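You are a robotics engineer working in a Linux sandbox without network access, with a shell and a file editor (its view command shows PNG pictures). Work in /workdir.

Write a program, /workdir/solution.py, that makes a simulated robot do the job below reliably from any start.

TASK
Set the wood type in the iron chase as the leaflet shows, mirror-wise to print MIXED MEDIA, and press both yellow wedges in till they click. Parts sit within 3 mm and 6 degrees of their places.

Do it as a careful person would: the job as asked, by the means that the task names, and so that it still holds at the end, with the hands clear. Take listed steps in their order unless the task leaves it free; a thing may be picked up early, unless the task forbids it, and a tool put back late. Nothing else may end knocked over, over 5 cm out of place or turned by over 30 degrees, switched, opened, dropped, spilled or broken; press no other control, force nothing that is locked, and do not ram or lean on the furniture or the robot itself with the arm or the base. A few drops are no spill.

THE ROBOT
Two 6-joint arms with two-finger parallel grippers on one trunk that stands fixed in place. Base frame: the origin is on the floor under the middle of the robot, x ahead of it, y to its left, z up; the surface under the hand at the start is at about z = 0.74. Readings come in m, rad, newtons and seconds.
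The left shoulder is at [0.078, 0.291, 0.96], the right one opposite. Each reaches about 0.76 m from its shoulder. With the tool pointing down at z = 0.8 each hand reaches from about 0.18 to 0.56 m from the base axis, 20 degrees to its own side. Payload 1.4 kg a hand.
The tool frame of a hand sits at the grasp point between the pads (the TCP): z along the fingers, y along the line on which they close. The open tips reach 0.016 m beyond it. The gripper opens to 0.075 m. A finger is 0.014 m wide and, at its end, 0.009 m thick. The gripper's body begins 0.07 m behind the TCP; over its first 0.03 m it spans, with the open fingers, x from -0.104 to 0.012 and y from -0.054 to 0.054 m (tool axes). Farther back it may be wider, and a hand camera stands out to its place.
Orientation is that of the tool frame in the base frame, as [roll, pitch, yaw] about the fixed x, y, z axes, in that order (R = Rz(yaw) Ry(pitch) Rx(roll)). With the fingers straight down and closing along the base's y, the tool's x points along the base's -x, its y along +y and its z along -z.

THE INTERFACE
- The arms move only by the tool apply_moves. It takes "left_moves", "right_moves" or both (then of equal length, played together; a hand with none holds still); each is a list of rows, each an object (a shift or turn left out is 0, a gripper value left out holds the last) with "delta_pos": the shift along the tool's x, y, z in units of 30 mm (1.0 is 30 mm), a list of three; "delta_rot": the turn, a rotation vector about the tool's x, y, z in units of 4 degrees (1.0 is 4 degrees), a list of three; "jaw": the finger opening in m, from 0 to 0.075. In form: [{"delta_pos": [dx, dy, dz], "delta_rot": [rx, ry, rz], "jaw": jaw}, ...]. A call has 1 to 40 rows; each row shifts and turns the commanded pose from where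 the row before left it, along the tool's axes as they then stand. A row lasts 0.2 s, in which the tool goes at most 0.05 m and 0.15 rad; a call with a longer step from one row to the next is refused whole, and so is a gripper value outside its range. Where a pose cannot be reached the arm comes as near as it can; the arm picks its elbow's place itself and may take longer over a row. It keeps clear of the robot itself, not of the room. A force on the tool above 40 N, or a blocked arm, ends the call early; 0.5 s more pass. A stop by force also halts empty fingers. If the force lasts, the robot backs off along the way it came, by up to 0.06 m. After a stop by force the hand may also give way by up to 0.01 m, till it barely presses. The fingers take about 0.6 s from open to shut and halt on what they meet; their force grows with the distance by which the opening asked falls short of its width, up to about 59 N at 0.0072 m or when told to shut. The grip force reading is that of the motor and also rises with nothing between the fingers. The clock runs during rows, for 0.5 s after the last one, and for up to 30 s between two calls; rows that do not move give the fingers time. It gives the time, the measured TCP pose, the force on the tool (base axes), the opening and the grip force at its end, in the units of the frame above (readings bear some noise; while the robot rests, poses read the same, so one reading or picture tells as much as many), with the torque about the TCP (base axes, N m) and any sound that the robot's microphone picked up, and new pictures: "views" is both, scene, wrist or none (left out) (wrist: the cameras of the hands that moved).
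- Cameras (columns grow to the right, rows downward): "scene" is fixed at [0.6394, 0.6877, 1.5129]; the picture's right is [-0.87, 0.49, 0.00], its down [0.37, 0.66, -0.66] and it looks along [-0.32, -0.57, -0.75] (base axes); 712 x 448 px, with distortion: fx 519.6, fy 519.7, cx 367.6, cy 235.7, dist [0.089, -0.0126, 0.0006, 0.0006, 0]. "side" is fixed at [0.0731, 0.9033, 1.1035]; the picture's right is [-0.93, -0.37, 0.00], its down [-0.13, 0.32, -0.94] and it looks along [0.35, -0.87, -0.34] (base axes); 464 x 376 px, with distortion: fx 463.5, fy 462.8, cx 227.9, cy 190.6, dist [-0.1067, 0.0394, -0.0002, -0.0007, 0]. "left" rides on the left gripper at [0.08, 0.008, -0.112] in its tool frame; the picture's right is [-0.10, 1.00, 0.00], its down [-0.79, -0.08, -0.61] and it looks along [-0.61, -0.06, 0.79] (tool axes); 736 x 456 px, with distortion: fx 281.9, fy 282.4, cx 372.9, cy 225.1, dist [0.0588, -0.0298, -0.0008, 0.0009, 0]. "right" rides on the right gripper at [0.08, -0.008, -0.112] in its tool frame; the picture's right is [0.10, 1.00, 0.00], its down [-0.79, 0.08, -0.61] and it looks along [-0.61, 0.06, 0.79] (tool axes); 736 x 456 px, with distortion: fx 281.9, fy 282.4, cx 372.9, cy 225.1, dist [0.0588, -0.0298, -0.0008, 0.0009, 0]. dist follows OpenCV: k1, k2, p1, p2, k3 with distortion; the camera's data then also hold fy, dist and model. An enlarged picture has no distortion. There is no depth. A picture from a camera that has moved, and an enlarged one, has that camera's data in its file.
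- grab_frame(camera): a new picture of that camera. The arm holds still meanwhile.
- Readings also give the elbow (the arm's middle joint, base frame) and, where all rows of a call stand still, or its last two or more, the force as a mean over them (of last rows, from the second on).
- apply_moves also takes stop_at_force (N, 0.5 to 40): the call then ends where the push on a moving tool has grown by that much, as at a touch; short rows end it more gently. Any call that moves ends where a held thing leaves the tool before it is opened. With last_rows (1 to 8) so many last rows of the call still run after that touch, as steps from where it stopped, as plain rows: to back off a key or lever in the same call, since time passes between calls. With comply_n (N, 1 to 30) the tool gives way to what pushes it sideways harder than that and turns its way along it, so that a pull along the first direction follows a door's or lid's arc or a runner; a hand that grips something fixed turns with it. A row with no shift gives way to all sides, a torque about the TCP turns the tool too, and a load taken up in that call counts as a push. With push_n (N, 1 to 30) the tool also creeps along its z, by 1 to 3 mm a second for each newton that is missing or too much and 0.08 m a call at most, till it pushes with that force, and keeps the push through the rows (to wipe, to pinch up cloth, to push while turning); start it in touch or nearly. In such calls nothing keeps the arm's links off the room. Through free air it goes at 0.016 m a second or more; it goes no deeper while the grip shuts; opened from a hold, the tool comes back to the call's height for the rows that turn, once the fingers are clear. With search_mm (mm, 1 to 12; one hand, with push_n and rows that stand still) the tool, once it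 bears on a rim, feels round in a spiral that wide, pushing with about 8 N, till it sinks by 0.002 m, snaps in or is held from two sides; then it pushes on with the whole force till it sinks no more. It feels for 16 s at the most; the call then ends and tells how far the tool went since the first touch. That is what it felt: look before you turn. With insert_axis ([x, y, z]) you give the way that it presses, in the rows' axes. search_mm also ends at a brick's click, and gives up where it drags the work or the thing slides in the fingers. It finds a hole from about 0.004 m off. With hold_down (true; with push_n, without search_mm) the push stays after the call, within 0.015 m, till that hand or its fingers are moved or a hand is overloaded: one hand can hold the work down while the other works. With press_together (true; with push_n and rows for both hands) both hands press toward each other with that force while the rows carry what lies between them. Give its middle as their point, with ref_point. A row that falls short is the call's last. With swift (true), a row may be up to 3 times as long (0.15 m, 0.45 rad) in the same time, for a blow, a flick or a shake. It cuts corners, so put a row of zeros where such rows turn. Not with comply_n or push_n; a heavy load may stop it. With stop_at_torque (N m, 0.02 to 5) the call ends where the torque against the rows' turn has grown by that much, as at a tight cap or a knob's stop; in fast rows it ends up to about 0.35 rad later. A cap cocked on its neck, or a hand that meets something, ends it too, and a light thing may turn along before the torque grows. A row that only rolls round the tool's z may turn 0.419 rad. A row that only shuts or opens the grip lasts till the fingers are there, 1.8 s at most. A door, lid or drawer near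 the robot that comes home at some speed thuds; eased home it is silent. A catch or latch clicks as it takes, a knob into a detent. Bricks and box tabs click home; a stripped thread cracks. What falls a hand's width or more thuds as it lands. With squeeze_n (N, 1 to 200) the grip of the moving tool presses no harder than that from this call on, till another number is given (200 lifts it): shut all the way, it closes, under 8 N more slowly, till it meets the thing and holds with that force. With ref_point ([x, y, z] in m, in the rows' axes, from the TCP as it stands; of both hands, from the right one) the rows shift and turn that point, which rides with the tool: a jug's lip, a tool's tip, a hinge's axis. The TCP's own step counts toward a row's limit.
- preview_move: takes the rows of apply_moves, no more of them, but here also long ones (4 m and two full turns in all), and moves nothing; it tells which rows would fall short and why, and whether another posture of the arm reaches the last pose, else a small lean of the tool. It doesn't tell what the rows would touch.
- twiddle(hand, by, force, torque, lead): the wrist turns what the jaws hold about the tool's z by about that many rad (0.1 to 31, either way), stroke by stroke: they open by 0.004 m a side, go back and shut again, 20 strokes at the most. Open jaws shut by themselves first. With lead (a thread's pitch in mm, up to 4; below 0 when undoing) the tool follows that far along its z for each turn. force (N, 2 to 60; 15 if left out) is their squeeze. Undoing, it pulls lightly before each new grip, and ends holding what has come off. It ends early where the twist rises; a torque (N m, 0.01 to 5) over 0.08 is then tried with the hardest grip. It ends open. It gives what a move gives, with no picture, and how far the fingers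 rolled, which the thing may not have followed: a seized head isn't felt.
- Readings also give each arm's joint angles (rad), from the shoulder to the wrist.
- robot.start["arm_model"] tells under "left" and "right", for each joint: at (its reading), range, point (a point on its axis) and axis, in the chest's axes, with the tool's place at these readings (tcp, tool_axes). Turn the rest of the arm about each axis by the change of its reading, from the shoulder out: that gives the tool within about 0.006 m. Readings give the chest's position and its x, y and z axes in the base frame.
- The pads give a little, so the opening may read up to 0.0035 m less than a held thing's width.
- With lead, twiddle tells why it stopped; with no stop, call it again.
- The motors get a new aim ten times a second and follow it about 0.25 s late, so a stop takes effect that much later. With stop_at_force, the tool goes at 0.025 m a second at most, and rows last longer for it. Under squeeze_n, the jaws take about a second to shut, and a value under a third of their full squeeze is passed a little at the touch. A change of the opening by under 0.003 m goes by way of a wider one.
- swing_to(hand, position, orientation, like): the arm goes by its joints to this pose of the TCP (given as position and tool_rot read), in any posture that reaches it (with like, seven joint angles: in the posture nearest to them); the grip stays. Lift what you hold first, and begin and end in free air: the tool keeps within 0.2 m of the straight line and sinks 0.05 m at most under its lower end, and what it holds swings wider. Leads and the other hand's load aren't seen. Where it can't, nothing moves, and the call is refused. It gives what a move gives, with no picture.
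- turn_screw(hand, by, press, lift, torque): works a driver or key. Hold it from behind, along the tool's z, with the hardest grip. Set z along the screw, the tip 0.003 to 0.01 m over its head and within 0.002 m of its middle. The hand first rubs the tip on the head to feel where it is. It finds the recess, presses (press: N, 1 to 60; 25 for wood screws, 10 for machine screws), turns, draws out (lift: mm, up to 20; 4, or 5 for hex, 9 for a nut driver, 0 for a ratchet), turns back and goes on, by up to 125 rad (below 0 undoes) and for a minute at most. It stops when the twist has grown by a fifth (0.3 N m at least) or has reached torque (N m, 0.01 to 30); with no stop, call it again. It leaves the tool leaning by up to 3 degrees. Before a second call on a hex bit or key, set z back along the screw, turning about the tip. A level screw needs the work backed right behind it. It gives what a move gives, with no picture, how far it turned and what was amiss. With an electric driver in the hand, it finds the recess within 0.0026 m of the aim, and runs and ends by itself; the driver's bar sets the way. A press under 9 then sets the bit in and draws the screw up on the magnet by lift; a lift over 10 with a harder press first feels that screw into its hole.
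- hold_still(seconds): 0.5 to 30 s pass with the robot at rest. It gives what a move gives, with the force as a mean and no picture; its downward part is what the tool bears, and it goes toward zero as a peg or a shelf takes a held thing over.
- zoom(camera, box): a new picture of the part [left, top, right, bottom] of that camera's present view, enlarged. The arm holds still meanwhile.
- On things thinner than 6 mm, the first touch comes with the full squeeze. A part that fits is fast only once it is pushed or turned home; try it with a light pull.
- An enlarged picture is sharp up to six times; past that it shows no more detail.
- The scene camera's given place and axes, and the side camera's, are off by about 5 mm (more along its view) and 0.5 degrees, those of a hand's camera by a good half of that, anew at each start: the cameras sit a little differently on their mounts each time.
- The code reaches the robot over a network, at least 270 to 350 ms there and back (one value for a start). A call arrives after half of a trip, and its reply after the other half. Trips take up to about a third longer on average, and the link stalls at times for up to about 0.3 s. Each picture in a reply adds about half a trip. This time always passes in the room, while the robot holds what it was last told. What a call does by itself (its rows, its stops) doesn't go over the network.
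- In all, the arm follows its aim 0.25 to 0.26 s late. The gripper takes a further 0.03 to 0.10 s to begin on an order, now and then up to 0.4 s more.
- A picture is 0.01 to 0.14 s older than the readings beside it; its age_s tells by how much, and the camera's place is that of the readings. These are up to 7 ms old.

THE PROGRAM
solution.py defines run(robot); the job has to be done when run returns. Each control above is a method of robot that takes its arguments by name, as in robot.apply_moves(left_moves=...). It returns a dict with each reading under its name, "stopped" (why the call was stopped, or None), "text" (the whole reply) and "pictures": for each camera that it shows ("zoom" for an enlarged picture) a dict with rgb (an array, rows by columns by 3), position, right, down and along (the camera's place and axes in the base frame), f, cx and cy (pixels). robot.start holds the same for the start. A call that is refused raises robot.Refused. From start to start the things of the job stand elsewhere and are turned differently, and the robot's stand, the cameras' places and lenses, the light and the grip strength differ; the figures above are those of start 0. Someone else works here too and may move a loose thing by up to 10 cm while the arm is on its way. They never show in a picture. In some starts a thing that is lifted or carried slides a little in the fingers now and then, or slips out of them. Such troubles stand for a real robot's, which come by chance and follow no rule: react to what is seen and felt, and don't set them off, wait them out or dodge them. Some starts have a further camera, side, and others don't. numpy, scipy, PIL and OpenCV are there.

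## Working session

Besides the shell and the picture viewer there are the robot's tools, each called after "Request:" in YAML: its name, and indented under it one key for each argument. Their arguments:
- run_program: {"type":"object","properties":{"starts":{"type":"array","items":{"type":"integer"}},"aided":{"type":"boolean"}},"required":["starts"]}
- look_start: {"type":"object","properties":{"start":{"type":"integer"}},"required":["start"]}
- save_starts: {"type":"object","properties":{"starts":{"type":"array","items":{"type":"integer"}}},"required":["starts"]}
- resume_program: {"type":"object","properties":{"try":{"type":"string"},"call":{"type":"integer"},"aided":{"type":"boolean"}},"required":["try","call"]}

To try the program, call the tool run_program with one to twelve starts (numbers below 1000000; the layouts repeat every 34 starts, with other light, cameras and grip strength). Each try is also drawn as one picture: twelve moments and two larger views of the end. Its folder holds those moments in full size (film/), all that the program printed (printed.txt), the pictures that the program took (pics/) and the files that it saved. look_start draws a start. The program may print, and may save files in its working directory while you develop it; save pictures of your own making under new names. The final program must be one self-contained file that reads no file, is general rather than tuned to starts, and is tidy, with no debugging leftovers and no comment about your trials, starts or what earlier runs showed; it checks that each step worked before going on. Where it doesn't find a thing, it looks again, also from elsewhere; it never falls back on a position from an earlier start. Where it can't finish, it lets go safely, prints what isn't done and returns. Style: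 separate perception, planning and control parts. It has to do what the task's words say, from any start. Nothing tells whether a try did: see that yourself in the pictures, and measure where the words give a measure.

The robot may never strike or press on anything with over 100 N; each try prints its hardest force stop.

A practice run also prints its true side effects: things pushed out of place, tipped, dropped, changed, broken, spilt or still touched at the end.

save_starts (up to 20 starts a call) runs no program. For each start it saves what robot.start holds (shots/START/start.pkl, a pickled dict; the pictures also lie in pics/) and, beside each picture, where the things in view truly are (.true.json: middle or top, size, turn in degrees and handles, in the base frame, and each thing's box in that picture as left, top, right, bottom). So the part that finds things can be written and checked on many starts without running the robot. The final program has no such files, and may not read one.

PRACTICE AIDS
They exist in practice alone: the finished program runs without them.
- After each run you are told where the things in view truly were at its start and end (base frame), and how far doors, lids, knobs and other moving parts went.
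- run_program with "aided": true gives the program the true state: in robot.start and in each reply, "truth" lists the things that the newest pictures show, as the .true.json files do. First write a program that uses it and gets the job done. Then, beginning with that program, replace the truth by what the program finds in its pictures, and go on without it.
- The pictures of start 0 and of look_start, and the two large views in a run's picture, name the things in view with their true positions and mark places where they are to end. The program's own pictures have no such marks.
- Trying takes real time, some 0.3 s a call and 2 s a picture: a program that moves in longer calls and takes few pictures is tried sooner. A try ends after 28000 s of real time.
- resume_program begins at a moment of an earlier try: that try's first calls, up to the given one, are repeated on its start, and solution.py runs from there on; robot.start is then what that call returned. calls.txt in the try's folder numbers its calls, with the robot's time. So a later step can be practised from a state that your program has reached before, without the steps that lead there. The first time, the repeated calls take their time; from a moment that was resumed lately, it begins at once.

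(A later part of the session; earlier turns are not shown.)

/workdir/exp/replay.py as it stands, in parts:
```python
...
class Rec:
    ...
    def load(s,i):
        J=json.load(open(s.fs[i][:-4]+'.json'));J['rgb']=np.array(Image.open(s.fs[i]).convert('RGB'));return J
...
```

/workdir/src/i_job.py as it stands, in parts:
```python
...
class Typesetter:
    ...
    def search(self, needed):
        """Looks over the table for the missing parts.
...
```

Request:
resume_program:
  try: "068_start3820"
  call: 369
  aided: true

```text
start 3820: the program ran to its end; ended at 818 s after 5 calls; force stops 0; side effects: wt quoin0 is still touched; picture: runs/069_start3820/film.png
truly, at the start (base frame, m): iron chase middle [0.382, 0.05, 0.754], turned -90.0 degrees; letter m block middle [0.562, 0.232, 0.758], turned -7.0 degrees; letter i block middle [0.273, -0.11, 0.756], turned -134.0 degrees; letter x block middle [0.538, 0.285, 0.758], turned 98.0 degrees; letter e block middle [0.347, -0.141, 0.758], turned -96.0 degrees; letter d block middle [0.454, 0.195, 0.758], turned -99.0 degrees; red diamond block middle [0.253, -0.171, 0.752], turned -178.0 degrees; blue star block middle [0.425, -0.355, 0.755], turned -39.0 degrees; letter m block middle [0.404, 0.277, 0.758], turned -160.0 degrees; letter e block middle [0.527, -0.301, 0.758], turned 57.0 degrees; letter d block middle [0.277, 0.119, 0.757], turned -122.0 degrees; letter i block middle [0.348, -0.322, 0.758], turned -149.0 degrees; letter a block middle [0.545, 0.111, 0.758], turned 33.0 degrees; spacing bar middle [0.483, 0.058, 0.752], turned 94.0 degrees; yellow wedge middle [0.548, -0.087, 0.756], turned 142.0 degrees; yellow wedge middle [0.366, -0.101, 0.756], turned -96.0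 degrees
truly, at the end (base frame, m): iron chase middle [0.382, 0.05, 0.754], turned -90.0 degrees; letter m block middle [0.412, -0.026, 0.763], turned -90.0 degrees; letter i block middle [0.353, 0.075, 0.763], turned 90.0 degrees; letter x block middle [0.412, 0.024, 0.763], turned -90.0 degrees; letter e block middle [0.412, 0.051, 0.763], turned -90.0 degrees; letter d block middle [0.412, 0.078, 0.763], turned -90.0 degrees; red diamond block middle [0.412, 0.109, 0.763], turned 90.0 degrees; blue star block middle [0.353, -0.029, 0.763], turned 90.0 degrees; letter m block middle [0.449, 0.209, 0.758], turned -165.0 degrees; letter e block middle [0.353, 0.026, 0.763], turned -90.0 degrees; letter d block middle [0.353, 0.052, 0.763], turned -90.0 degrees; letter i block middle [0.412, 0.0, 0.763], turned -90.0 degrees; letter a block middle [0.353, 0.1, 0.763], turned -90.0 degrees; spacing bar middle [0.382, 0.049, 0.757], turned 90.0 degrees; yellow wedge middle [0.347, 0.133, 0.781], turned -90.0 degrees; yellow wedge middle [0.412, 0.135, 0.763], turned -90.0 degrees
 [2.793, -1.396]
chest position: [-0.0003, -0.0001, 0.9598]
chest axes: [[1.0, 0.0, 0.0], [0.0, 1.0, 0.0], [0.0, 0.0, 1.0]]
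scene {'name': 'iron chase', 'centre': [0.382, 0.05, 0.754], 'size': [0.22, 0.131, 0.016], 'yaw': -90.0, 'tilt': 0, 'foot_top_z': [0.746, 0.762]}
scene {'name': 'letter a block', 'centre': [0.353, 0.1, 0.763], 'size': [0.033, 0.04, 0.023], 'yaw': -90.0, 'tilt': 0, 'foot_top_z': [0.751, 0.774]}
scene {'name': 'yellow wedge', 'centre': [0.347, 0.133, 0.781], 'size': [0.016, 0.038, 0.021], 'yaw': -90.0, 'tilt': 10, 'foot_top_z': [0.768, 0.795]}
scene {'name': 'yellow wedge', 'centre': [0.412, 0.135, 0.763], 'size': [0.016, 0.038, 0.021], 'yaw': -90.0, 'tilt': 0, 'foot_top_z': [0.752, 0.773]}
side {'name': 'iron chase', 'centre': [0.382, 0.05, 0.754], 'size': [0.22, 0.131, 0.016], 'yaw': -90.0, 'tilt': 0, 'foot_top_z': [0.746, 0.762]}
side {'name': 'letter a block', 'centre': [0.353, 0.1, 0.763], 'size': [0.033, 0.04, 0.023], 'yaw': -90.0, 'tilt': 0, 'foot_top_z': [0.751, 0.774]}
side {'name': 'yellow wedge', 'centre': [0.347, 0.133, 0.781], 'size': [0.016, 0.038, 0.021], 'yaw': -90.0, 'tilt': 10, 'foot_top_z': [0.768, 0.795]}
side {'name': 'yellow wedge', 'centre': [0.412, 0.135, 0.763], 'size': [0.016, 0.038, 0.021], 'yaw': -90.0, 'tilt': 0, 'foot_top_z': [0.752, 0.773]}
left {'name': 'iron chase', 'centre': [0.382, 0.05, 0.754], 'size': [0.22, 0.131, 0.016], 'yaw': -90.0, 'tilt': 0, 'foot_top_z': [0.746, 0.762]}
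left {'name': 'letter a block', 'centre': [0.353, 0.1, 0.763], 'size': [0.033, 0.04, 0.023], 'yaw': -90.0, 'tilt': 0, 'foot_top_z': [0.751, 0.774]}
left {'name': 'yellow wedge', 'centre': [0.347, 0.133, 0.781], 'size': [0.016, 0.038, 0.021], 'yaw': -90.0, 'tilt': 10, 'foot_top_z': [0.768, 0.795]}
left {'name': 'yellow wedge', 'centre': [0.412, 0.135, 0.763], 'size': [0.016, 0.038, 0.021], 'yaw': -90.0, 'tilt': 0, 'foot_top_z': [0.752, 0.773]}
right {'name': 'iron chase', 'centre': [0.382, 0.05, 0.754], 'size': [0.22, 0.131, 0.016], 'yaw': -90.0, 'tilt': 0, 'foot_top_z': [0.746, 0.762]}
right {'name': 'letter a block', 'centre': [0.353, 0.1, 0.763], 'size': [0.033, 0.04, 0.023], 'yaw': -90.0, 'tilt': 0, 'foot_top_z': [0.751, 0.774]}
right {'name': 'yellow wedge', 'centre': [0.347, 0.133, 0.781], 'size': [0.016, 0.038, 0.021], 'yaw': -90.0, 'tilt': 10, 'foot_top_z': [0.768, 0.795]}
right {'name': 'yellow wedge', 'centre': [0.412, 0.135, 0.763], 'size': [0.016, 0.038, 0.021], 'yaw': -90.0, 'tilt': 0, 'foot_top_z': [0.752, 0.773]}
```

```bash
cd /workdir; cp /tmp/solution_v15.py solution.py; ls runs | tail -3
```

```text
068_start3925
068_start3960
069_start3820
```

```bash
cd /workdir; cat exp/x_press.py | head -70; grep -l -i -E "snap|click" runs/0[0-2]*/printed.txt | head -20; grep -h -i -E "snap" runs/0[0-2]*/printed.txt | sort | uniq -c | sort -rn | head -20 | cut -c1-260; sed -n 1838,1870p solution.py
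```

```text
import base64,zlib
_B=pickle.loads(zlib.decompress(base64.b64decode('eJztnXlUE9cex4kQNvEJiBtaoVARUakLoBbKFagKoghY3IpCIMFgWUMiBBciGBUNEmQEEaxpAEsVQQvVPNR3ESkF68JiWRQVFS1KH0F2WcybsD2sGBN6enqq9/sHOZO58+H7/eU3d3JzwsBSOKJCkevVTsyQQyBj4geiJ5UURME4E/wYvgFMYzdPfxrF2JfhQ/cm0WgkJsZRc6NRPP39gug0hicdi8U4xN6RGEfJj9w3JBazl2NjNgQPbB/mjBnaE+wV7BX2YlQlDpFMZwZQxAeN8lqERe7v2y/PIVhgDg4OK0S4en/Yy9Exj0gb1kI+dkZzDB9YPJzb9VunEDCPT/mc2AYgcL9Um9lwG1yInU78sVMI05zijSLU+CBHbkWNcfYOmH14/mPH2hToEbzKPu74Dpg++8BHdeq2IPK+j9V1kRCs8SOI/J79BuQkqhFguA0OMYBEowdhmzBDQ46yD4VOp9B0V2FURaqKOCZ19Oshx+G2FbgvkylRPNDsx/p0Im571lPeofgtGFxTFKc/ZnQFOBE/Ydv5LiG8c9A8/1gkD/Tw3ATBKpvgq59rj3298zJ81iKnEBPiDA96m1+pCcLA3CKWo+srIWj53mTeHtU6qWxTFTiKQZ4kHxINLzdV/fWCU7XeLLeN8paGLv+t7SpLsL34KPFz/8+7XmJetcpNXi1z+NDCppPAxl8OU2f9dsXm3ZCfdaHCpakcaKVdv+WL1yHB86ZIW48Ps1wy3coU2LBule7Ta6ln4dHsJtaOzXtAzrJUUmtGONRvOi1agr9MkSUPTtcqS5lXjzrdRjnZrme20V7V/gijhkb4QmKEiG4vy9n1fKAzfuUjc9yqv03hEnZEKBB0rt41c0wZECyZeW8tHq1d5b5dUAMfPEiMiztM9IeV1YXM2ovHITGlLa4tNADey3X5ZsrvTNjdKVD8CY+gnNMazJ4oS4SCpwdsqYXE/giqeASqmSTnbocynGjr+CA/+KrS85dC4FugF2SsHQVumKdPXni5HBA/4myE7UK4KCSxrUqPD27PL8sxM0sCx+ZpTNf6kQ2TPr9a/CQ9EbReienSmRQNp96ynKbeLQQztyeapujI5Dxy6QPMsBv0OVcQO9eW5DyOQTEyMkwGFapnz8zAa379JhylP4UBw8w6lccalIE1gafoFnjNV6zX1a6YmQxOPt/cPEngCVp0vrD6t8F5eHZyVXSrLQXkm6Z9+URAB+nZ+uPv4zXvuD152TINWZy7LZjXc3eqYn/NlYe2zVKJbSNoPlmEWaeAlyEfc63w4icVO1sbOoaDOz+cM1msUwbSd5Q+W/ZSCAvPCa4QF6WAywpOLVaMcDBDAWu2qk2H2ZVhseaC3cDR8pHrCqUIOEe19OVaPIJBw9bU01qyRPhZU+v8Tq+Bk1dFHEHFw4dB0Q2i41OApAxs5WqfKB8+WKwNP3PCX4bMyuooi9QIqFTXNU3HvAxMaa8lExuEcCXL1elfOnwAwldbLP4uHU61U3+2Zut/YMf2/Bg+Ix2m/bdOIJ+zD2S5N10pbBICmnX3zK6xsmTg7stUjr07cPYqiRvIRZLz1YrAlqnJA0sIphsCcedcnS2H9gti4fYN7irlT8pB9hWeSyM+zy61hpOw0Txg4PGV7+/XqTA3bkrJtdnJkHxhs+vzck8o7/YL+cXNWDA2Ly8gEJ9nP534cwxV2nm21/mdxXs2QsFAA8kPbSA7icVX+m6VWU3NN5BwfGHAPbxRpjV1rnG8fRRqvGzijyFUgHz+Ma+FXUIgstq98KrNCfjTOaOEm1ujQVoFgbko8zx84R7svo3OhVYZk3etXXcUyulnc3n42auc8GzGfCVZIlTvFPhgGwYiEMTFZ0hy7puwxiLzyxSYtDv6RiTuPHwX81jqeHO47P6uCYVdpcDs8Z0Fz9uEgHHxSHyKUwpc35pPw14kwAmUPbQIXgiEx4tPqdYlgBmdGTZ6YB0MaQlP3twjBFXWrXYfT5XFuaueRjR5zqv+eWe0uPijaRSyLtmb5OvvR5ZY//U0i8pQTz7Yf0BZmIm3kKGoqlnfhgJuGWcVVFwoB6kmjf6n8HSGcx75r6biJ0nPt3M1V3Lhtc471UYlR8ANTcqZMhIXalEMA0247tB2BXAW4i1UHbbbYJlM877dL/WXPKiE/voTxSnUmBQfH/9g3WAKeQtFYgz9wkuftNifADlRufMO4O1SKdj3UwM9EqSev75gcm45YN51aD6UVA8zvmJvPifggccibnK9fg30NlNRTDp4FtTPaRsn+qQGlrqT2uTNgkBhzHyVx7x6wJ5l4lLQJN0bpeUDm/Zjhv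a/lUTjYdWixvi8VFC4jZ5wtEMIPk4yOpHouBywFU8/bWwoBZmC5nuxHUKYdZETXYSPs7lzUbj+Iw8Yoxv9Y9X8WHC72t86dr0H3IB5f1tp9gVknjmwrhOfQDXDLDnOMnWRY3aUJoU5UH81cf8fkeQcdimfot5qABG26nmtViXwPHelMPYXLiQctKNss3oAPi1xyMqwKQF6e54yFxc3gAt1tMSUwzSQNTbUeJFvMXgypd3coiIKNOws33hMLhyO6bq2thjvnEcL1rq6n5Su5H3OvaoeB7Xebe/rf4fe9g8KIHl6+23R9XjH3J9v1TCOVJoA9tSbZuXjJyt2saJCJy4FzrpkWWBG+BWEPg+tI/cI4f5Xph73SxKAoKg5UGRiDY1yVod4mKbCcxpnZ2VrWIKKtIeltnEpYBsMKXLDr4NzwmeUT5Pp+pXosPcreK1jMASFwSHSSR4+lN5VibwviS4xyNVZV1YG4Oev8ybDS/er+XDIb6kBAZUDz4OBcUNtpHomQ7lh1QjSp24kmz+QcqWgQCX5eA1jcxS716Q6PlI3zD1fDGMVjKrqX17gF+h3TFIRLxjXDZpqBsOduaxG2TWtHjaoY2oOOx+CuIVFMaU9sYPhjJRUvT57dQJyWnroxct5cOn3N/JM9esHQxjdS7ec3FojU7g3/cn3pZq0XStj+cNQDAbmfhehUXADLuhVGZR81NVWQ9fovF+BVcfT+tPxNwY9iI/ah3EUaZQt3v5+b5ZlFcuF3bueYcwbuoDcMdwC0prlIjnaWxQm6lX3iA7ul7xoUCPnANFQjYxDEP1RI+CMfQMyAk7YcBAZOfJvYcjE0ZEAkZojmSEdR+ndkHdzwqSCSOZIKqvUHB1ZIG/lSFcTxEGc4TkytfJ7zXmFOIiDOIiDOIjzt3PeXId8qBwR4iAO4iAO4iDO386R4oOsD4XDQhzEQRzEQRzE+ds5YYjTr1zEQRzEQRzEQZz3hgP+8ZwaxEEcxEEcxEGc94aj84/nNCIO4iAO4ny4nO6hn8OOlFPTO+5PcgbH/QlOx9BxI+Ww/jBuJJzhvposM6dm2GHv5Lz+NyjDM8QKk5oz/Be6/jpOx7D7EQdxEAdxRs6RMBkiDuL8xRwlKTng/eaw3rZfBo7Ev/SUlqMrca/0nHcJcT5wjuTLl5Sc4d9by8hh/WkIEhISEhISEhISEhISEhISEhISEhKSrBLf0JXBkff38hL/C403bwiriG9Mj7SZGxxZlPclLRVoz5h4GI7ngr5tBsgNJXmlOf0AWkkX5AOP+vQ/ur7l9rIDtJmPTLQjOnn9FDbsfwTxIoWyu+bx/dsMWDB389cGz7/vvcUthWH8PwIccZg=')))
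def _o_run(robot):
    robot.start=dict(robot.start,pictures={s:robot.grab_frame(camera=s)['pictures'][s] for s in SIDES})
    t=Typesetter(robot);T=Table.__new__(Table);T.__dict__.update(_B['table']);T.region=np.unpackbits(T.region).reshape(MAP_SHAPE)>0
    K={k.name:k for k in SMALL_KINDS+(BAR,)}
    w=t.world=World(T,_B['d']['chase']);w.parts=[Part(K[n],f,q,None if pl is None else PLACES[pl]) for n,f,q,pl in _B['d']['parts']]
    for a,o in zip(t.arms.values(),_B['off']): a.offsets=o
    wedge=w.holder(PLACES[13]);wedge.frame=w.chase@shift(-.086,.030,.0055)
    def press(wedge):
        top=apply(inverse(w.chase)@wedge.frame,WEDGE.size*Z)
        arm,(touch,)=t.poise([top],chase_boxes(w.chase))
        for depth in (-6,0,4,8,12,16,22,28,35,42,50,60,70,80):
            arm.follow([raised(touch,-depth*MM)],GENTLE,touching=True)
            log('depth',depth,'tip',apply(inverse(w.chase)@arm.tool(),FINGERTIP)*1e3,'rot',difference(arm.tool(),touch)[3:]/DEG,{k:v for k,v in arm.reply.items() if not k.startswith(('left_','right_','chest','truth','text','pictures'))})
            if depth in(0,16,35): arm.look();log(_part(wedge))
            if 'click' in arm.reply['text'] or arm.reply['stopped']: print(arm.reply['text'][:1500]);break
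        arm.follow([raised(touch,HOVER)],3*GENTLE,touching=True);arm.set_jaw(WIDEST);arm.look(WIDE_VIEW);log(_part(wedge))
    press(wedge)
    plan=plan_move(w,PLACES[14]);t.take(plan)
    if plan.spot is not None: t.put_down(plan.spot);plan=plan_move(w,PLACES[14]);t.take(plan)
    load=t.load;above,*inside=[f@plan.flip for f in way_in(PLACES[14])]
    t.travel(load.arm,raised(load.tool_for(w.chase@above),12*MM));t.line_up(above)
    load.arm.follow([load.tool_for(w.chase@f) for f in inside],GENTLE,touching=True);load.arm.look();log(_part(load.part))
    t.let_go();wedge=load.part;wedge.place=PLACES[14];wedge.frame=w.chase@shift(-.086,-.029,.0055);load.arm.look();log(_part(wedge))
    press(wedge)
    for a in t.arms.values(): t.park(a)
runs/019_start1/printed.txt
runs/019_start10/printed.txt
runs/019_start16/printed.txt
runs/019_start17/printed.txt
runs/019_start19/printed.txt
runs/019_start6/printed.txt
runs/025_start11/printed.txt
runs/025_start12/printed.txt
runs/025_start2/printed.txt
runs/025_start7/printed.txt
runs/025_start8/printed.txt
runs/026_start13/printed.txt
runs/026_start15/printed.txt
runs/026_start37/printed.txt
runs/026_start38/printed.txt
runs/026_start39/printed.txt
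runs/026_start43/printed.txt
runs/026_start48/printed.txt
runs/026_start52/printed.txt
runs/027_start34/printed.txt

class Arm(Linkage):
    """An arm with its gripper and camera; clicks counts those heard during its calls."""

    def __init__(self, robot, side):
        super().__init__(side, np.zeros(6))
        self.robot, self.clicks = robot, 0
        self.take(robot.start)
        self.play, self.aim = JointPlay(), self.read
        mount = find_mount(robot.start["pictures"][side], side, self.gap)
        self.mount = mount.frame if mount.score > 0.6 else nominal_mount(side)
        self.told_mount = inverse(self.read) @ Picture(robot.start["pictures"][side]).camera

    def take(self, reply):
        """Takes over the readings of a reply."""
        angles = reply[f"{self.side}_tool_rot"]
        self.read = pose(reply[f"{self.side}_position"], Rotation.from_euler("xyz", angles).as_matrix())
        self.gap = reply[f"{self.side}_finger_gap"]

    def call(self, control, **arguments):
        try:
            reply = getattr(self.robot, control)(**arguments)
        except self.robot.Refused as refusal:
            self.aim = self.read
            raise Setback(f"the robot refuses a call ({refusal})") from refusal
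        self.clicks += any(sound in str(reply.get("heard")) for sound in ("snap", "click"))
        return reply

    def read_joints(self):
        return solve(self.side, self.read)[0]

    def tool(self):
        return forward(self.side, self.read_joints() + self.offsets)
```

```bash
cd /workdir; grep -l "^depth" runs/*/printed.txt; for f in $(grep -l "^depth" runs/*/printed.txt); do echo == $f; grep -n -i -E "depth|wedge|heard|snap" $f | cut -c1-260 | head -40; done; grep -h -i "heard" runs/*/printed.txt | sed 's/.*[hH]eard/heard/' | cut -c1-120 | sort | uniq -c | sort -rn | head
```

```text
(no output)
```

```bash
cd /workdir; cat exp/dev.py | head -90; grep -i -E "wedge|snap|click|sound" runs/025_start11/printed.txt | cut -c1-240 | tail -20
```

```text
# ---- development logging (not part of the final program) ----
import pickle, time, traceback, functools
np.set_printoptions(precision=1, suppress=True, linewidth=200)
_U = np.r_[[1e3] * 3, [1 / DEG] * 3]
_S = dict(t=0, call=0, truth=[], depth=0, ts=None, shots=[])
_F = open('log.txt', 'w')
def log(*a):
    print('#%d' % _S['call'], ' '.join(' '.join(map(str, a)).split()).replace('[ ', '[') if 'Traceback' not in str(a[0]) else a[0], file=_F, flush=True)
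def _fmt(f): 
    return '(%.1f %.1f %.1f | %.1f %.1f y%.1f)' % (*f[:3, 3] * 1e3, np.arcsin(f[2, 1]) / DEG, -np.arcsin(f[2, 0]) / DEG, heading(f) / DEG)
def _true_in_chase(kind, est):
    T = _S['truth']; C = [t for t in T if t['name'] == 'iron chase'] or _S.get('lastC')
    if not C: return ''
    _S['lastC'] = C
    Cf = shift(*C[0]['centre']) @ turn(Z, C[0]['yaw'] * DEG) @ shift(z=-.008); best = None
    for t in T:
        if kind.name.lower() in t['name']:
            h = kind.size[2] + (.002 if 'block' in t['name'] else 0)
            f = inverse(Cf) @ shift(*t['centre']) @ turn(Z, t['yaw'] * DEG) @ shift(z=-h / 2)
            d = np.linalg.norm(f[:3, 3] - est[:3, 3])
            if best is None or d < best[0]: best = (d, f, t)
    return '' if best is None else 'TRUE(%.1f %.1f %.1f | tilt %d y%.0f)' % (*best[1][:3, 3] * 1e3, best[2]['tilt'], heading(best[1]) / DEG)
def _part(part):
    w = _S['ts'].world; e = inverse(w.chase) @ part.frame
    return part.kind.name + ' inchase' + _fmt(e) + ' ' + _true_in_chase(part.kind, e)
class _Robot:
    def __init__(s, r): s.r = r; s.start = r.start; s.Refused = r.Refused; _S['truth'] = r.start.get('truth', [])
    def __getattr__(s, n):
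        def f(**k):
            r = getattr(s.r, n)(**k); _S['call'] += 1; _S['t'] = r.get('time_s', _S['t'])
            if r.get('truth') and r.get('pictures'):
                T = r['truth']; _S['truth'] = T['things'] if isinstance(T, dict) else T
            if n == 'apply_moves':
                side = 'left' if 'left_moves' in k else 'right'
                extra = [l for l in r['text'].splitlines() if not l.startswith(('time_s', 'left_', 'right_', 'chest', 'truth')) and 'joints allow' not in l]
                log('. move', side[0], len(k[side + '_moves']), 'gap %.1f' % (r[side + '_finger_gap'] * 1e3), 'F', r[side + '_contact_force'], r['stopped'] or '', ' / '.join(extra)[:260])
            return r
        return f
def _wrap(cls, name, before=None, after=None):
    orig = getattr(cls, name) if cls else globals()[name]
    @functools.wraps(orig)
    def f(*a, **k):
        if before: log(name, before(*a, **k)); _S['depth'] += 1
        try: r = orig(*a, **k)
        except (Setback, Stuck) as e:
            if not hasattr(e, 'logged'): log('!!', type(e).__name__, e); e.logged = 1
            raise
        finally:
            if before: _S['depth'] -= 1
        if after:
            t = after(r, *a, **k)
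            if t: log(name, '->', t)
        return r
    setattr(cls, name, f) if cls else globals().__setitem__(name, f)
def _gd(p):
    if p is None: return 'None'
    g = p.grip; x = g.tool[:3, 0]
    return '%s %s cost %.1f pitch %+d tool(x%s y%s) open %.0f %s %s' % (p.part.kind.name, p.arm.side, p.cost, round(np.degrees(-np.arcsin(x[2]))), g.tool[:3, 0], g.tool[:3, 1], g.opening * 1e3, _fmt(p.part.frame), 'DIRECT' if p.spot is None else 'to ' + _fmt(p.spot))
def _shot(r, arm, *a, **k):
    w = _S['ts'].world
    _S['shots'].append(dict(call=_S['call'], side=arm.side, tool=arm.tool(), camera=r.camera.copy(), gap=arm.gap, truth=_S['truth'], chase=w and w.chase.copy(),
        parts=w and [(p.kind.name, p.frame.copy(), p.quality, p.place and PLACES.index(p.place)) for p in w.parts]))
    pickle.dump(dict(shots=_S['shots'], table=w and {k: v for k, v in w.table.__dict__.items() if k != 'green'}), open('shots.pkl', 'wb'))
_wrap(None, 'plan_move', after=lambda r, *a: _gd(r))
_wrap(None, 'fit_held', after=lambda r, pic, kind, tool, hold, *a: 'score %.2f share %.2f change %s' % (r.score, r.share, to_twist(inverse(hold) @ inverse(tool) @ r.frame) * _U))
_wrap(None, 'calibrate', after=lambda r, s: '%d sightings %s %s %s' % (len(s), r[0]['left'] / DEG, r[0]['right'] / DEG, _fmt(r[1])))
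_wrap(None, 'route', after=lambda r, *a: 'vias %d' % (len(r) - 1) if len(r) > 1 else '')
_wrap(Arm, 'look', after=_shot)
_wrap(Arm, 'settle', after=lambda r, arm, tool, *a, **k: '%s' % (difference(arm.tool(), tool) * _U))
_wrap(World, 'measure', after=lambda r, w, pic, part: '%s%s score %.2f share %.2f change %s' % ('SET ' * bool(part.place), part.kind.name, r.score, r.share, to_twist(inverse(part.frame) @ r.frame) * _U))
_wrap(World, 'fit_chase', after=lambda r, *a, **k: 'score %.2f share %.2f' % (r.score, r.share))
_wrap(None, 'identify', after=lambda r, *a: '%s %.2f %.2f %s' % (r[0] and r[0].name, r[1].score, r[1].share, _fmt(r[1].frame)) if r[1].score > .6 else '')
_wrap(World, 'admit', after=lambda r, w, pic, kind, fit, *a: '%s score %.2f share %.2f %s %s' % (kind and kind.name, fit.score, fit.share, _fmt(fit.frame), 'ADDED') if w.parts and w.parts[-1].frame is fit.frame else '')
_o_send = Arm.send; _S['sends'] = []
def _send(arm, aims, jaw=None):
    import sys
    rec = dict(call=_S['call'] + 1, side=arm.side, before=arm.read_joints(), aim0=solve(arm.side, arm.aim)[0], aims=solve(arm.side, np.array(aims))[0], state=arm.play.state.copy(),
               touching=sys._getframe(1).f_locals.get('touching'), by=sys._getframe(2).f_code.co_name, loaded=bool(_S['ts'].load))
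    r = _o_send(arm, aims, jaw); _S['sends'].append(dict(rec, after=arm.read_joints(), done=r, t=_S['t'])); pickle.dump(_S['sends'], open('sends.pkl', 'wb')); return r
Arm.send = _send
_o_tc = World.track_chase
def _tc(w, pic, held=None):
    c = w.chase; r = _o_tc(w, pic, held); log('track_chase', r, to_twist(inverse(c) @ w.chase) * _U, _part(held) if held else ''); return r
World.track_chase = _tc
for _n in ('survey', 'search', 'shunt', 'push_bar', 'let_go', 'put_down', 'line_up', 'press', 'proofread', 'unload'): _wrap(Typesetter, _n, before=lambda *a, **k: '')
_wrap(Typesetter, 'look_at', before=lambda s, p, *a: p * 1e3)
_wrap(Typesetter, 'take', before=lambda s, p: p.part.kind.name)
_wrap(Typesetter, 'advance', before=lambda s, p: '==== %d %s cpu %.0f' % (PLACES.index(p), p.kind.name, time.process_time()))
_wrap(Typesetter, 'set_in', before=lambda s, e, *a: _fmt(e.place.frame) + ' MIRROR' * e.near_edge_leads)
_wrap(Typesetter, 'inspect', after=lambda r, s, arm, part: '%s place %s' % (_part(part), part.place and part.place.frame[:2, 3] * 1e3))
The type is set and both wedges have clicked.
```

```bash
cd /workdir; cat > /tmp/wz.py <<'EOF'
import glob,re,collections
C=collections.Counter(); H=collections.Counter()
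for f in sorted(glob.glob('/workdir/runs/*/log.txt')):
    heard=[];phase=None
    for l in open(f,errors='ignore'):
        if ' set_in ' in l or re.match(r'#\d+ press',l): heard=[];phase='press' if 'press' in l else 'set_in'
        if '. move' in l:
            m=re.search(r'heard[^/]*',l)
            if m: heard.append(m.group(0).strip()[:70]); H[m.group(0).strip()[:70]]+=1
        if 'inspect -> yellow wedge' in l:
            m=re.search(r'TRUE\(([-\d.]+) ([-\d.]+) ([-\d.]+) \| tilt (\d+)',l)
            if m: C[(phase,any('snap' in h or 'click' in h for h in heard),float(m.group(3)),min(int(m.group(4)),3))]+=1
for k in sorted(C): print(k,C[k])
print(H.most_common(12))
EOF
python3 /tmp/wz.py
```

```text
('press', False, 6.5, 0) 3
('press', True, 5.5, 0) 103
('set_in', False, 4.5, 0) 1
('set_in', False, 6.5, 0) 103
('set_in', True, 4.5, 0) 1
('set_in', True, 5.5, 0) 4
[('heard: snap', 110), ('heard: thud', 1), ('heard: thud, thud', 1), ('heard: pop', 1)]
```

```bash
cd /workdir; f=$(grep -l "heard: pop" runs/*/log.txt); echo $f; grep -n -B22 -A14 "heard: pop" $f | cut -c1-230; echo; cat > /tmp/wz2.py <<'EOF'
import glob,re
for f in sorted(glob.glob('/workdir/runs/*/log.txt')):
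    heard=[];phase=None
    for l in open(f,errors='ignore'):
        if ' set_in ' in l or re.match(r'#\d+ press',l): heard=[];phase='press' if 'press' in l else 'set_in'
        if '. move' in l and 'heard' in l: heard.append(l.strip()[:150])
        if 'inspect -> yellow wedge' in l:
            m=re.search(r'TRUE\(([-\d.]+) ([-\d.]+) ([-\d.]+) \| tilt (\d+)',l)
            if m and ((phase=='set_in' and (heard or m.group(3)!='6.5')) or (phase=='press' and not heard)): print(f,phase,heard,l.strip()[:170])
EOF
python3 /tmp/wz2.py
```

```text
runs/043_start29/log.txt
900-#396 measure -> yellow wedge score 0.86 share 1.00 change [1.4 -0.7 4.2 0.5 0.8 0.4]
901-#397 . move l 4 gap 53.4 F [0.7, -0.3, 2.1]
902-#397 settle -> [0.1 0. 0.2 0. -0.1 0.1]
903-#398 measure -> yellow wedge score 0.92 share 1.00 change [-1.1 0.1 -1. 0.2 0.2 -0.3]
904-#399 . move l 5 gap 53.4 F [1.4, 0.0, 0.0]
905-#399 settle -> [-0.1 -1.1 0. 0.1 0. -0.2]
906-#400 . move l 3 gap 36.7 F [1.7, 0.2, 1.3]
907-#401 . move l 5 gap 36.7 F [-0.7, 0.5, -2.6]
908-#402 fit_held -> score 0.92 share 0.61 change [-2.9 -0.2 -0.5 -0.4 -0.3 -0.3]
909-#402 set_in (-83.6 31.1 5.0 | 0.0 -0.0 y0.0)
910-#403 . move l 13 gap 36.6 F [5.8, -1.1, -1.1]
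911-#403 line_up
912-#404 fit_held -> score 0.77 share 0.65 change [0.5 0.3 -2. 0.2 -1.3 0.4]
913-#404 fit_chase -> score 0.88 share 0.30
914-#404 track_chase True [1.4 -1.1 -1.2 -0.4 0. -0.4] yellow wedge inchase(-92.9 30.5 46.4 | 0.1 -1.0 y-179.3) TRUE(-92.9 30.2 46.5 | tilt 2 y-179)
915-#405 . move l 3 gap 36.6 F [3.5, 0.6, 0.0]
916-#405 settle -> [-0.1 -1. -0.6 -0.1 0.1 -0.1]
917-#406 . move l 38 gap 36.6 F [0.1, 1.4, 5.4] heard: snap
918-#407 fit_held -> score 0.86 share 0.35 change [-0.1 0. 0.5 0.2 0.9 0.2]
919-#407 fit_chase -> score 0.89 share 0.26
920-#407 track_chase True [0.1 -0.2 -1.5 -0.1 0.2 -0.1] yellow wedge inchase(-85.4 29.2 5.9 | 0.5 0.9 y-179.7) TRUE(-86.3 29.0 5.5 | tilt 1 y-180)
921-#407 let_go
922:#408 . move l 3 gap 51.7 F [-1.9, 0.7, 1.3] heard: pop
923-#409 . move l 4 gap 51.7 F [-2.7, 1.1, -1.7]
924-#410 fit_chase -> score 0.86 share 0.32
925-#410 track_chase True [-0.4 1.3 1.5 0.2 -0.1 0.3]
926-#410 measure -> SET letter A score 0.80 share 0.77 change [0.1 -0.8 0.1 0.1 -0.5 -0.1]
927-#410 measure -> SET letter E score 0.86 share 0.89 change [-0.9 -1.1 1.5 -1. 1.3 -0.4]
928-#410 measure -> SET red diamond score 0.88 share 0.90 change [-0.4 0.2 0.3 -0.9 0.6 0.2]
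929-#410 measure -> SET yellow wedge score 0.88 share 1.00 change [-1. 0.1 -0.3 0.7 2.8 -0.7]
930-#410 measure -> SET letter X score 0.87 share 0.42 change [-1.2 1.2 1.1 0.2 0.2 0.4]
931-#410 measure -> SET letter D score 0.85 share 0.90 change [-0.5 -0.8 2.4 -0.2 -1. 0. ]
932-#410 inspect -> yellow wedge inchase(-84.4 29.1 5.6 | 1.1 3.8 y179.7) TRUE(-86.3 29.0 4.5 | tilt 0 y-179) place [-83.6 31.1]
933-#410 advance ==== 14 yellow wedge cpu 113
934-#410 plan_move -> yellow wedge left cost 1.2 pitch +25 tool(x[0.9 -0. -0.4] y[-0. -1. 0.]) open 54 (496.0 -51.5 744.0 | 0.7 1.0 y167.3) DIRECT
935-#410 take yellow wedge
936-#411 . move l 13 gap 53.7 F [-6.4, 5.7, 0.9]

/workdir/runs/019_start6/log.txt press [] #429 inspect -> yellow wedge inchase(-86.0 -29.0 8.4 | -0.4 -2.1 y0.2) TRUE(-86.0 -29.0 6.5 | tilt 0 y180) place [-83.6 -26.9]
/workdir/runs/019_start6/log.txt press [] #442 inspect -> yellow wedge inchase(-85.9 -29.2 8.0 | -0.9 -2.1 y0.0) TRUE(-86.0 -28.0 6.5 | tilt 0 y180) place [-83.6 -26.9]
/workdir/runs/019_start6/log.txt press [] #457 inspect -> yellow wedge inchase(-86.0 -29.3 8.0 | -1.6 -1.8 y-0.2) TRUE(-86.0 -28.0 6.5 | tilt 0 y180) place [-83.6 -26.9]
/workdir/runs/025_start11/log.txt set_in ['#343 . move l 39 gap 36.4 F [1.1, 2.1, 6.5] heard: snap'] #347 inspect -> yellow wedge inchase(-85.1 29.3 7.3 | 0.6 0.1 y180.0) TRUE(-85.0 30.0 5.5 | tilt 0 y180) place [-83.6 31.1]
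/workdir/runs/026_start13/log.txt set_in ['#378 . move l 40 gap 36.7 F [0.7, 1.1, 2.2] heard: snap'] #383 inspect -> yellow wedge inchase(-86.3 29.8 5.9 | -0.8 1.5 y0.1) TRUE(-85.0 30.0 5.5 | tilt 0 y0) place [-83.6 31.1]
/workdir/runs/032_start47/log.txt set_in ['#358 . move l 40 gap 36.5 F [1.1, 1.1, 3.7] heard: snap'] #363 inspect -> yellow wedge inchase(-88.0 29.8 6.7 | -0.5 6.4 y-0.4) TRUE(-86.0 29.0 5.5 | tilt 0 y0) place [-83.6 31.1]
/workdir/runs/036_start56/log.txt set_in [] #384 inspect -> yellow wedge inchase(-86.0 -28.3 5.3 | 0.3 0.2 y-180.0) TRUE(-85.0 -28.0 4.5 | tilt 0 y180) place [-83.6 -26.9]
/workdir/runs/037_start91/log.txt set_in ['#513 . move l 37 gap 36.7 F [1.6, 1.9, 7.3] heard: snap'] #517 inspect -> yellow wedge inchase(-85.8 -29.7 7.1 | -1.5 0.4 y0.6) TRUE(-85.0 -30.0 5.5 | tilt 0 y1) place [-83.6 -26.9]
/workdir/runs/043_start29/log.txt set_in ['#406 . move l 38 gap 36.6 F [0.1, 1.4, 5.4] heard: snap', '#408 . move l 3 gap 51.7 F [-1.9, 0.7, 1.3] heard: pop'] #410 inspect -> yellow wedge inchase(-84.4 29.1 5.6 | 1.1 3.8 y179.7) TRUE(-86.3 29.0 4.5 | tilt 0 y-179) place [-83.6 31.1]
```

```bash
cd /workdir; grep -n -A26 "#384 inspect" runs/036_start56/log.txt | cut -c1-200; echo; grep -n "SET yellow\|inspect -> yellow" runs/043_start29/log.txt | cut -c1-200; echo; grep -n -A16 "^#4[12][0-9] press" runs/019_start6/log.txt | grep "move" | cut -c1-160 | head -20; cat build.py; cat exp/check.py
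```

```text
869:#384 inspect -> yellow wedge inchase(-86.0 -28.3 5.3 | 0.3 0.2 y-180.0) TRUE(-85.0 -28.0 4.5 | tilt 0 y180) place [-83.6 -26.9]
870-#384 advance ==== 14 yellow wedge cpu 73
871-#384 press
872-#385 . move r 19 gap 51.4 F [2.4, 0.0, 0.8]
873-#386 . move l 17 gap 0.0 F [0.4, -0.3, 1.1]
874-#387 fit_chase -> score 0.90 share 0.32
875-#387 track_chase True [6.4 -1.6 -3.1 -0.7 -0.5 0.5]
876-#388 . move l 4 gap 0.0 F [-0.4, 1.0, 1.4]
877-#388 settle -> [0.5 -0.8 0.2 -0.1 -0.1 -0.1]
878-#389 fit_chase -> score 0.91 share 0.29
879-#389 track_chase True [0.6 -0.2 -0.3 0.1 -0.1 0.1]
880-#390 . move l 2 gap 0.0 F [-2.0, 1.5, 0.8]
881-#390 settle -> [1. 1.2 0.2 0.1 0.1 0.1]
882-#391 . move l 7 gap 0.0 F [-0.2, -0.8, 10.7] heard: snap
883-#392 . move l 4 gap 0.0 F [0.3, 0.1, -1.6]
884-#393 . move l 3 gap 74.3 F [-1.0, 0.6, -0.2]
885-#394 fit_chase -> score 0.83 share 0.51
886-#394 track_chase True [-0.4 -0. 0.9 -0.1 -0.2 -0.1]
887-#394 measure -> SET red diamond score 0.90 share 0.59 change [-1.9 0.1 -0.1 -0.3 -0.3 -0.1]
888-#394 measure -> SET letter I score 0.96 share 0.84 change [1.2 0. -0.1 0.5 -0.4 0.9]
889-#394 measure -> SET yellow wedge score 0.85 share 0.93 change [1.1 1. -1.2 1.1 -2.3 -0.1]
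890-#394 measure -> SET yellow wedge score 0.77 share 1.00 change [-0.6 0.7 1.4 -0.4 3.1 0.2]
891-#394 measure -> SET letter E score 0.91 share 0.88 change [-0.2 -0.1 -0.1 -0.4 -0.2 0.1]
892-#394 measure -> SET letter D score 0.88 share 0.88 change [0.5 0.1 -0.4 -0.2 -0.4 0.2]
893-#394 measure -> SET letter A score 0.95 share 0.91 change [-1. 0.1 -0.5 -0. 0.4 -0.2]
894-#394 inspect -> yellow wedge inchase(-85.3 -29.0 6.7 | -0.1 3.3 y-179.7) TRUE(-85.0 -29.0 5.5 | tilt 0 y180) place [-83.6 -26.9]
895-#394 proofread

53:#28 measure -> SET yellow wedge score 0.00 share 0.16 change [0. -0. -0. 0. 0. 0.]
54:#28 measure -> SET yellow wedge score 0.00 share 0.91 change [-3.3 -1.3 -0.2 0.1 1.5 -0. ]
929:#410 measure -> SET yellow wedge score 0.88 share 1.00 change [-1. 0.1 -0.3 0.7 2.8 -0.7]
932:#410 inspect -> yellow wedge inchase(-84.4 29.1 5.6 | 1.1 3.8 y179.7) TRUE(-86.3 29.0 4.5 | tilt 0 y-179) place [-83.6 31.1]
969:#427 measure -> SET yellow wedge score 0.92 share 0.70 change [2.3 1.5 -2.6 -0.3 -1.3 -0.6]
972:#427 measure -> SET yellow wedge score 0.83 share 0.65 change [0.4 -0.3 -0.1 -0.5 -1.3 -0. ]
974:#427 inspect -> yellow wedge inchase(-85.6 -29.2 6.4 | 0.1 0.0 y179.5) TRUE(-84.9 -30.1 6.5 | tilt 0 y-180) place [-83.6 -26.9]
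994:#436 measure -> SET yellow wedge score 0.79 share 1.00 change [-0.3 -0.3 0.8 -0.3 3.6 0.3]
997:#436 measure -> SET yellow wedge score 0.85 share 0.91 change [0.2 -0. 0.2 0.1 0.1 0.1]
998:#436 inspect -> yellow wedge inchase(-85.3 -28.9 7.1 | -0.3 3.6 y179.9) TRUE(-86.1 -29.5 5.5 | tilt 0 y-180) place [-83.6 -26.9]
1023:#440 measure -> SET yellow wedge score 0.87 share 1.00 change [0.4 -0.5 1.6 -1.7 -2.1 -0. ]
1030:#440 measure -> SET yellow wedge score 0.80 share 0.91 change [0.8 1. 2.4 0.6 -2.4 0.1]

957-#415 . move r 18 gap 51.7 F [3.3, -0.7, 1.1]
958-#416 . move l 17 gap 0.0 F [-2.5, 2.4, 2.1]
961-#418 . move l 4 gap 0.0 F [-1.1, 1.6, 0.8]
962-#419 . move l 2 gap 0.0 F [2.5, -2.9, -1.0]
963-#420 . move l 2 gap 0.0 F [0.9, -0.2, -0.6]
967-#422 . move l 2 gap 0.0 F [3.5, -2.4, -0.6]
969-#423 . move l 7 gap 0.0 F [-1.5, 0.7, 10.1]
970-#424 . move l 7 gap 0.0 F [-2.1, -0.8, 13.3]
971-#425 . move l 10 gap 0.0 F [-3.4, -0.3, 19.7]
972-#426 . move l 12 gap 0.0 F [-6.2, 2.0, 26.0]
989-#430 . move l 2 gap 0.2 F [1.6, -1.9, 0.5]
992-#432 . move l 4 gap 0.2 F [-0.1, -0.2, 1.5]
993-#433 . move l 2 gap 0.2 F [-3.9, 1.6, -0.1]
997-#435 . move l 2 gap 0.2 F [2.7, -0.6, -0.4]
999-#436 . move l 7 gap 0.2 F [-4.4, 1.2, 10.6]
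1000-#437 . move l 7 gap 0.2 F [-1.8, 0.7, 14.1]
1001-#438 . move l 9 gap 0.2 F [-4.9, 1.9, 18.5]
1002-#439 . move l 12 gap 0.2 F [-4.6, 3.7, 25.1]
1003-#440 . move l 5 gap 0.2 F [-3.5, 1.9, -1.1]
1004-#441 . move l 3 gap 75.0 F [-1.7, 0.9, 0.4]
import sys,glob
mods=sorted(glob.glob('/workdir/src/*.py'))
text=''.join(open(m).read() for m in mods)
for extra in sys.argv[1:]: text+='\n\n'+open(extra).read()
open('/workdir/solution.py','w').write(text)
compile(text,'solution.py','exec');print(len(text.splitlines()),'lines')
# measures a pasted "truly, at the end" line, or the last truth of an aided run, against the leaflet
import re,sys,numpy as np
ROWS={30.1:[('letter m',36),('letter i',17),('letter x',30),('letter e',25),('letter d',28),('red diamond',34),('yellow wedge',18.85)],
      -27.9:[('blue star',31),('letter m',36),('letter e',25),('letter d',28),('letter i',17),('letter a',33),('yellow wedge',18.85)]}
def check(T):
    (_,c,a),=[t for t in T if 'chase' in t[0]];R=np.array([[np.cos(np.radians(a)),np.sin(np.radians(a))],[-np.sin(np.radians(a)),np.cos(np.radians(a))]])
    P=[('spacing bar',1.4,1.1,3)]
    for y,row in ROWS.items():
        e=94.4
        for n,w in row: P.append((n,e-w/2,y,8 if 'wedge' in n else 9));e-=w
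    worst=(0,'');wa=0
    for n,x,y,z in P:
        d,b=min((np.linalg.norm(np.r_[R@(p-c)[:2]*1e3-(x,y),(p-c)[2]*1e3-z]),b) for m,p,b in T if n in m)
        per=360 if n in('letter m','letter e','letter d','letter a') else 180
        worst=max(worst,(round(d,1),n));wa=max(wa,abs((b-a+per/2)%per-per/2))
    return worst,wa
if __name__=='__main__':
    for l in sys.stdin:
        T=[(n.strip(),np.array(eval(p)),float(a)) for n,p,a in re.findall(r'([a-z ]+) middle (\[[^\]]*\]), turned (-?[\d.]+)',l)]
        if T: print(l[:8],check(T))
```

```bash
cd /workdir; python3 - <<'EOF'
import pickle,glob
for run in ('043_start29','036_start56'):
    S=pickle.load(open(f'runs/{run}/shots.pkl','rb'))['shots']
    last=None
    for s in S:
        T=s['truth']
        w=[(t['centre'],t.get('foot_top_z'),t['tilt']) for t in T if 'wedge' in t['name'] and t['centre'][2]>0.758]
        c=[t['centre'] for t in T if 'chase' in t['name']]
        if w and w!=last: print(run,s['call'],c,w)
        last=w
EOF
```

```text
043_start29 402 [[0.433, 0.125, 0.754]] [([0.466, 0.33, 0.801], [0.79, 0.812], 1)]
043_start29 404 [[0.433, 0.125, 0.754]] [([0.353, 0.181, 0.803], [0.792, 0.814], 2)]
043_start29 407 [[0.433, 0.125, 0.754]] [([0.359, 0.178, 0.762], [0.751, 0.773], 1)]
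043_start29 410 [[0.433, 0.125, 0.754]] [([0.359, 0.178, 0.761], [0.751, 0.772], 0)]
043_start29 419 [[0.433, 0.125, 0.754]] [([0.359, 0.178, 0.761], [0.751, 0.772], 0), ([0.493, -0.048, 0.798], [0.787, 0.809], 1)]
043_start29 421 [[0.433, 0.125, 0.754]] [([0.359, 0.178, 0.761], [0.751, 0.772], 0), ([0.333, 0.126, 0.804], [0.793, 0.815], 1)]
043_start29 424 [[0.433, 0.125, 0.754]] [([0.359, 0.178, 0.761], [0.751, 0.772], 0), ([0.344, 0.123, 0.766], [0.755, 0.777], 2)]
043_start29 427 [[0.433, 0.125, 0.754]] [([0.359, 0.178, 0.761], [0.751, 0.772], 0), ([0.343, 0.121, 0.763], [0.752, 0.773], 0)]
043_start29 436 [[0.433, 0.125, 0.754]] [([0.359, 0.178, 0.761], [0.751, 0.772], 0), ([0.342, 0.122, 0.762], [0.751, 0.772], 0)]
036_start56 343 [[0.382, 0.05, 0.754]] [([0.555, 0.186, 0.798], [0.788, 0.809], 1)]
036_start56 345 [[0.382, 0.05, 0.754]] [([0.413, 0.147, 0.801], [0.79, 0.811], 1)]
036_start56 350 [[0.382, 0.05, 0.754]] [([0.413, 0.134, 0.765], [0.754, 0.776], 1)]
036_start56 353 [[0.382, 0.05, 0.754]] [([0.411, 0.135, 0.763], [0.752, 0.773], 0)]
036_start56 362 [[0.382, 0.05, 0.754]] [([0.412, 0.135, 0.762], [0.751, 0.772], 0)]
036_start56 373 [[0.382, 0.05, 0.754]] [([0.412, 0.135, 0.762], [0.751, 0.772], 0), ([0.287, -0.269, 0.802], [0.792, 0.813], 0)]
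036_start56 375 [[0.382, 0.05, 0.754]] [([0.412, 0.135, 0.762], [0.751, 0.772], 0), ([0.346, 0.136, 0.803], [0.792, 0.814], 2)]
036_start56 381 [[0.382, 0.05, 0.754]] [([0.412, 0.135, 0.762], [0.751, 0.772], 0), ([0.354, 0.135, 0.762], [0.751, 0.772], 3)]
036_start56 384 [[0.382, 0.05, 0.754]] [([0.412, 0.135, 0.762], [0.751, 0.772], 0), ([0.354, 0.135, 0.761], [0.751, 0.772], 0)]
036_start56 394 [[0.382, 0.05, 0.754]] [([0.412, 0.135, 0.762], [0.751, 0.772], 0), ([0.353, 0.135, 0.762], [0.751, 0.772], 0)]
```

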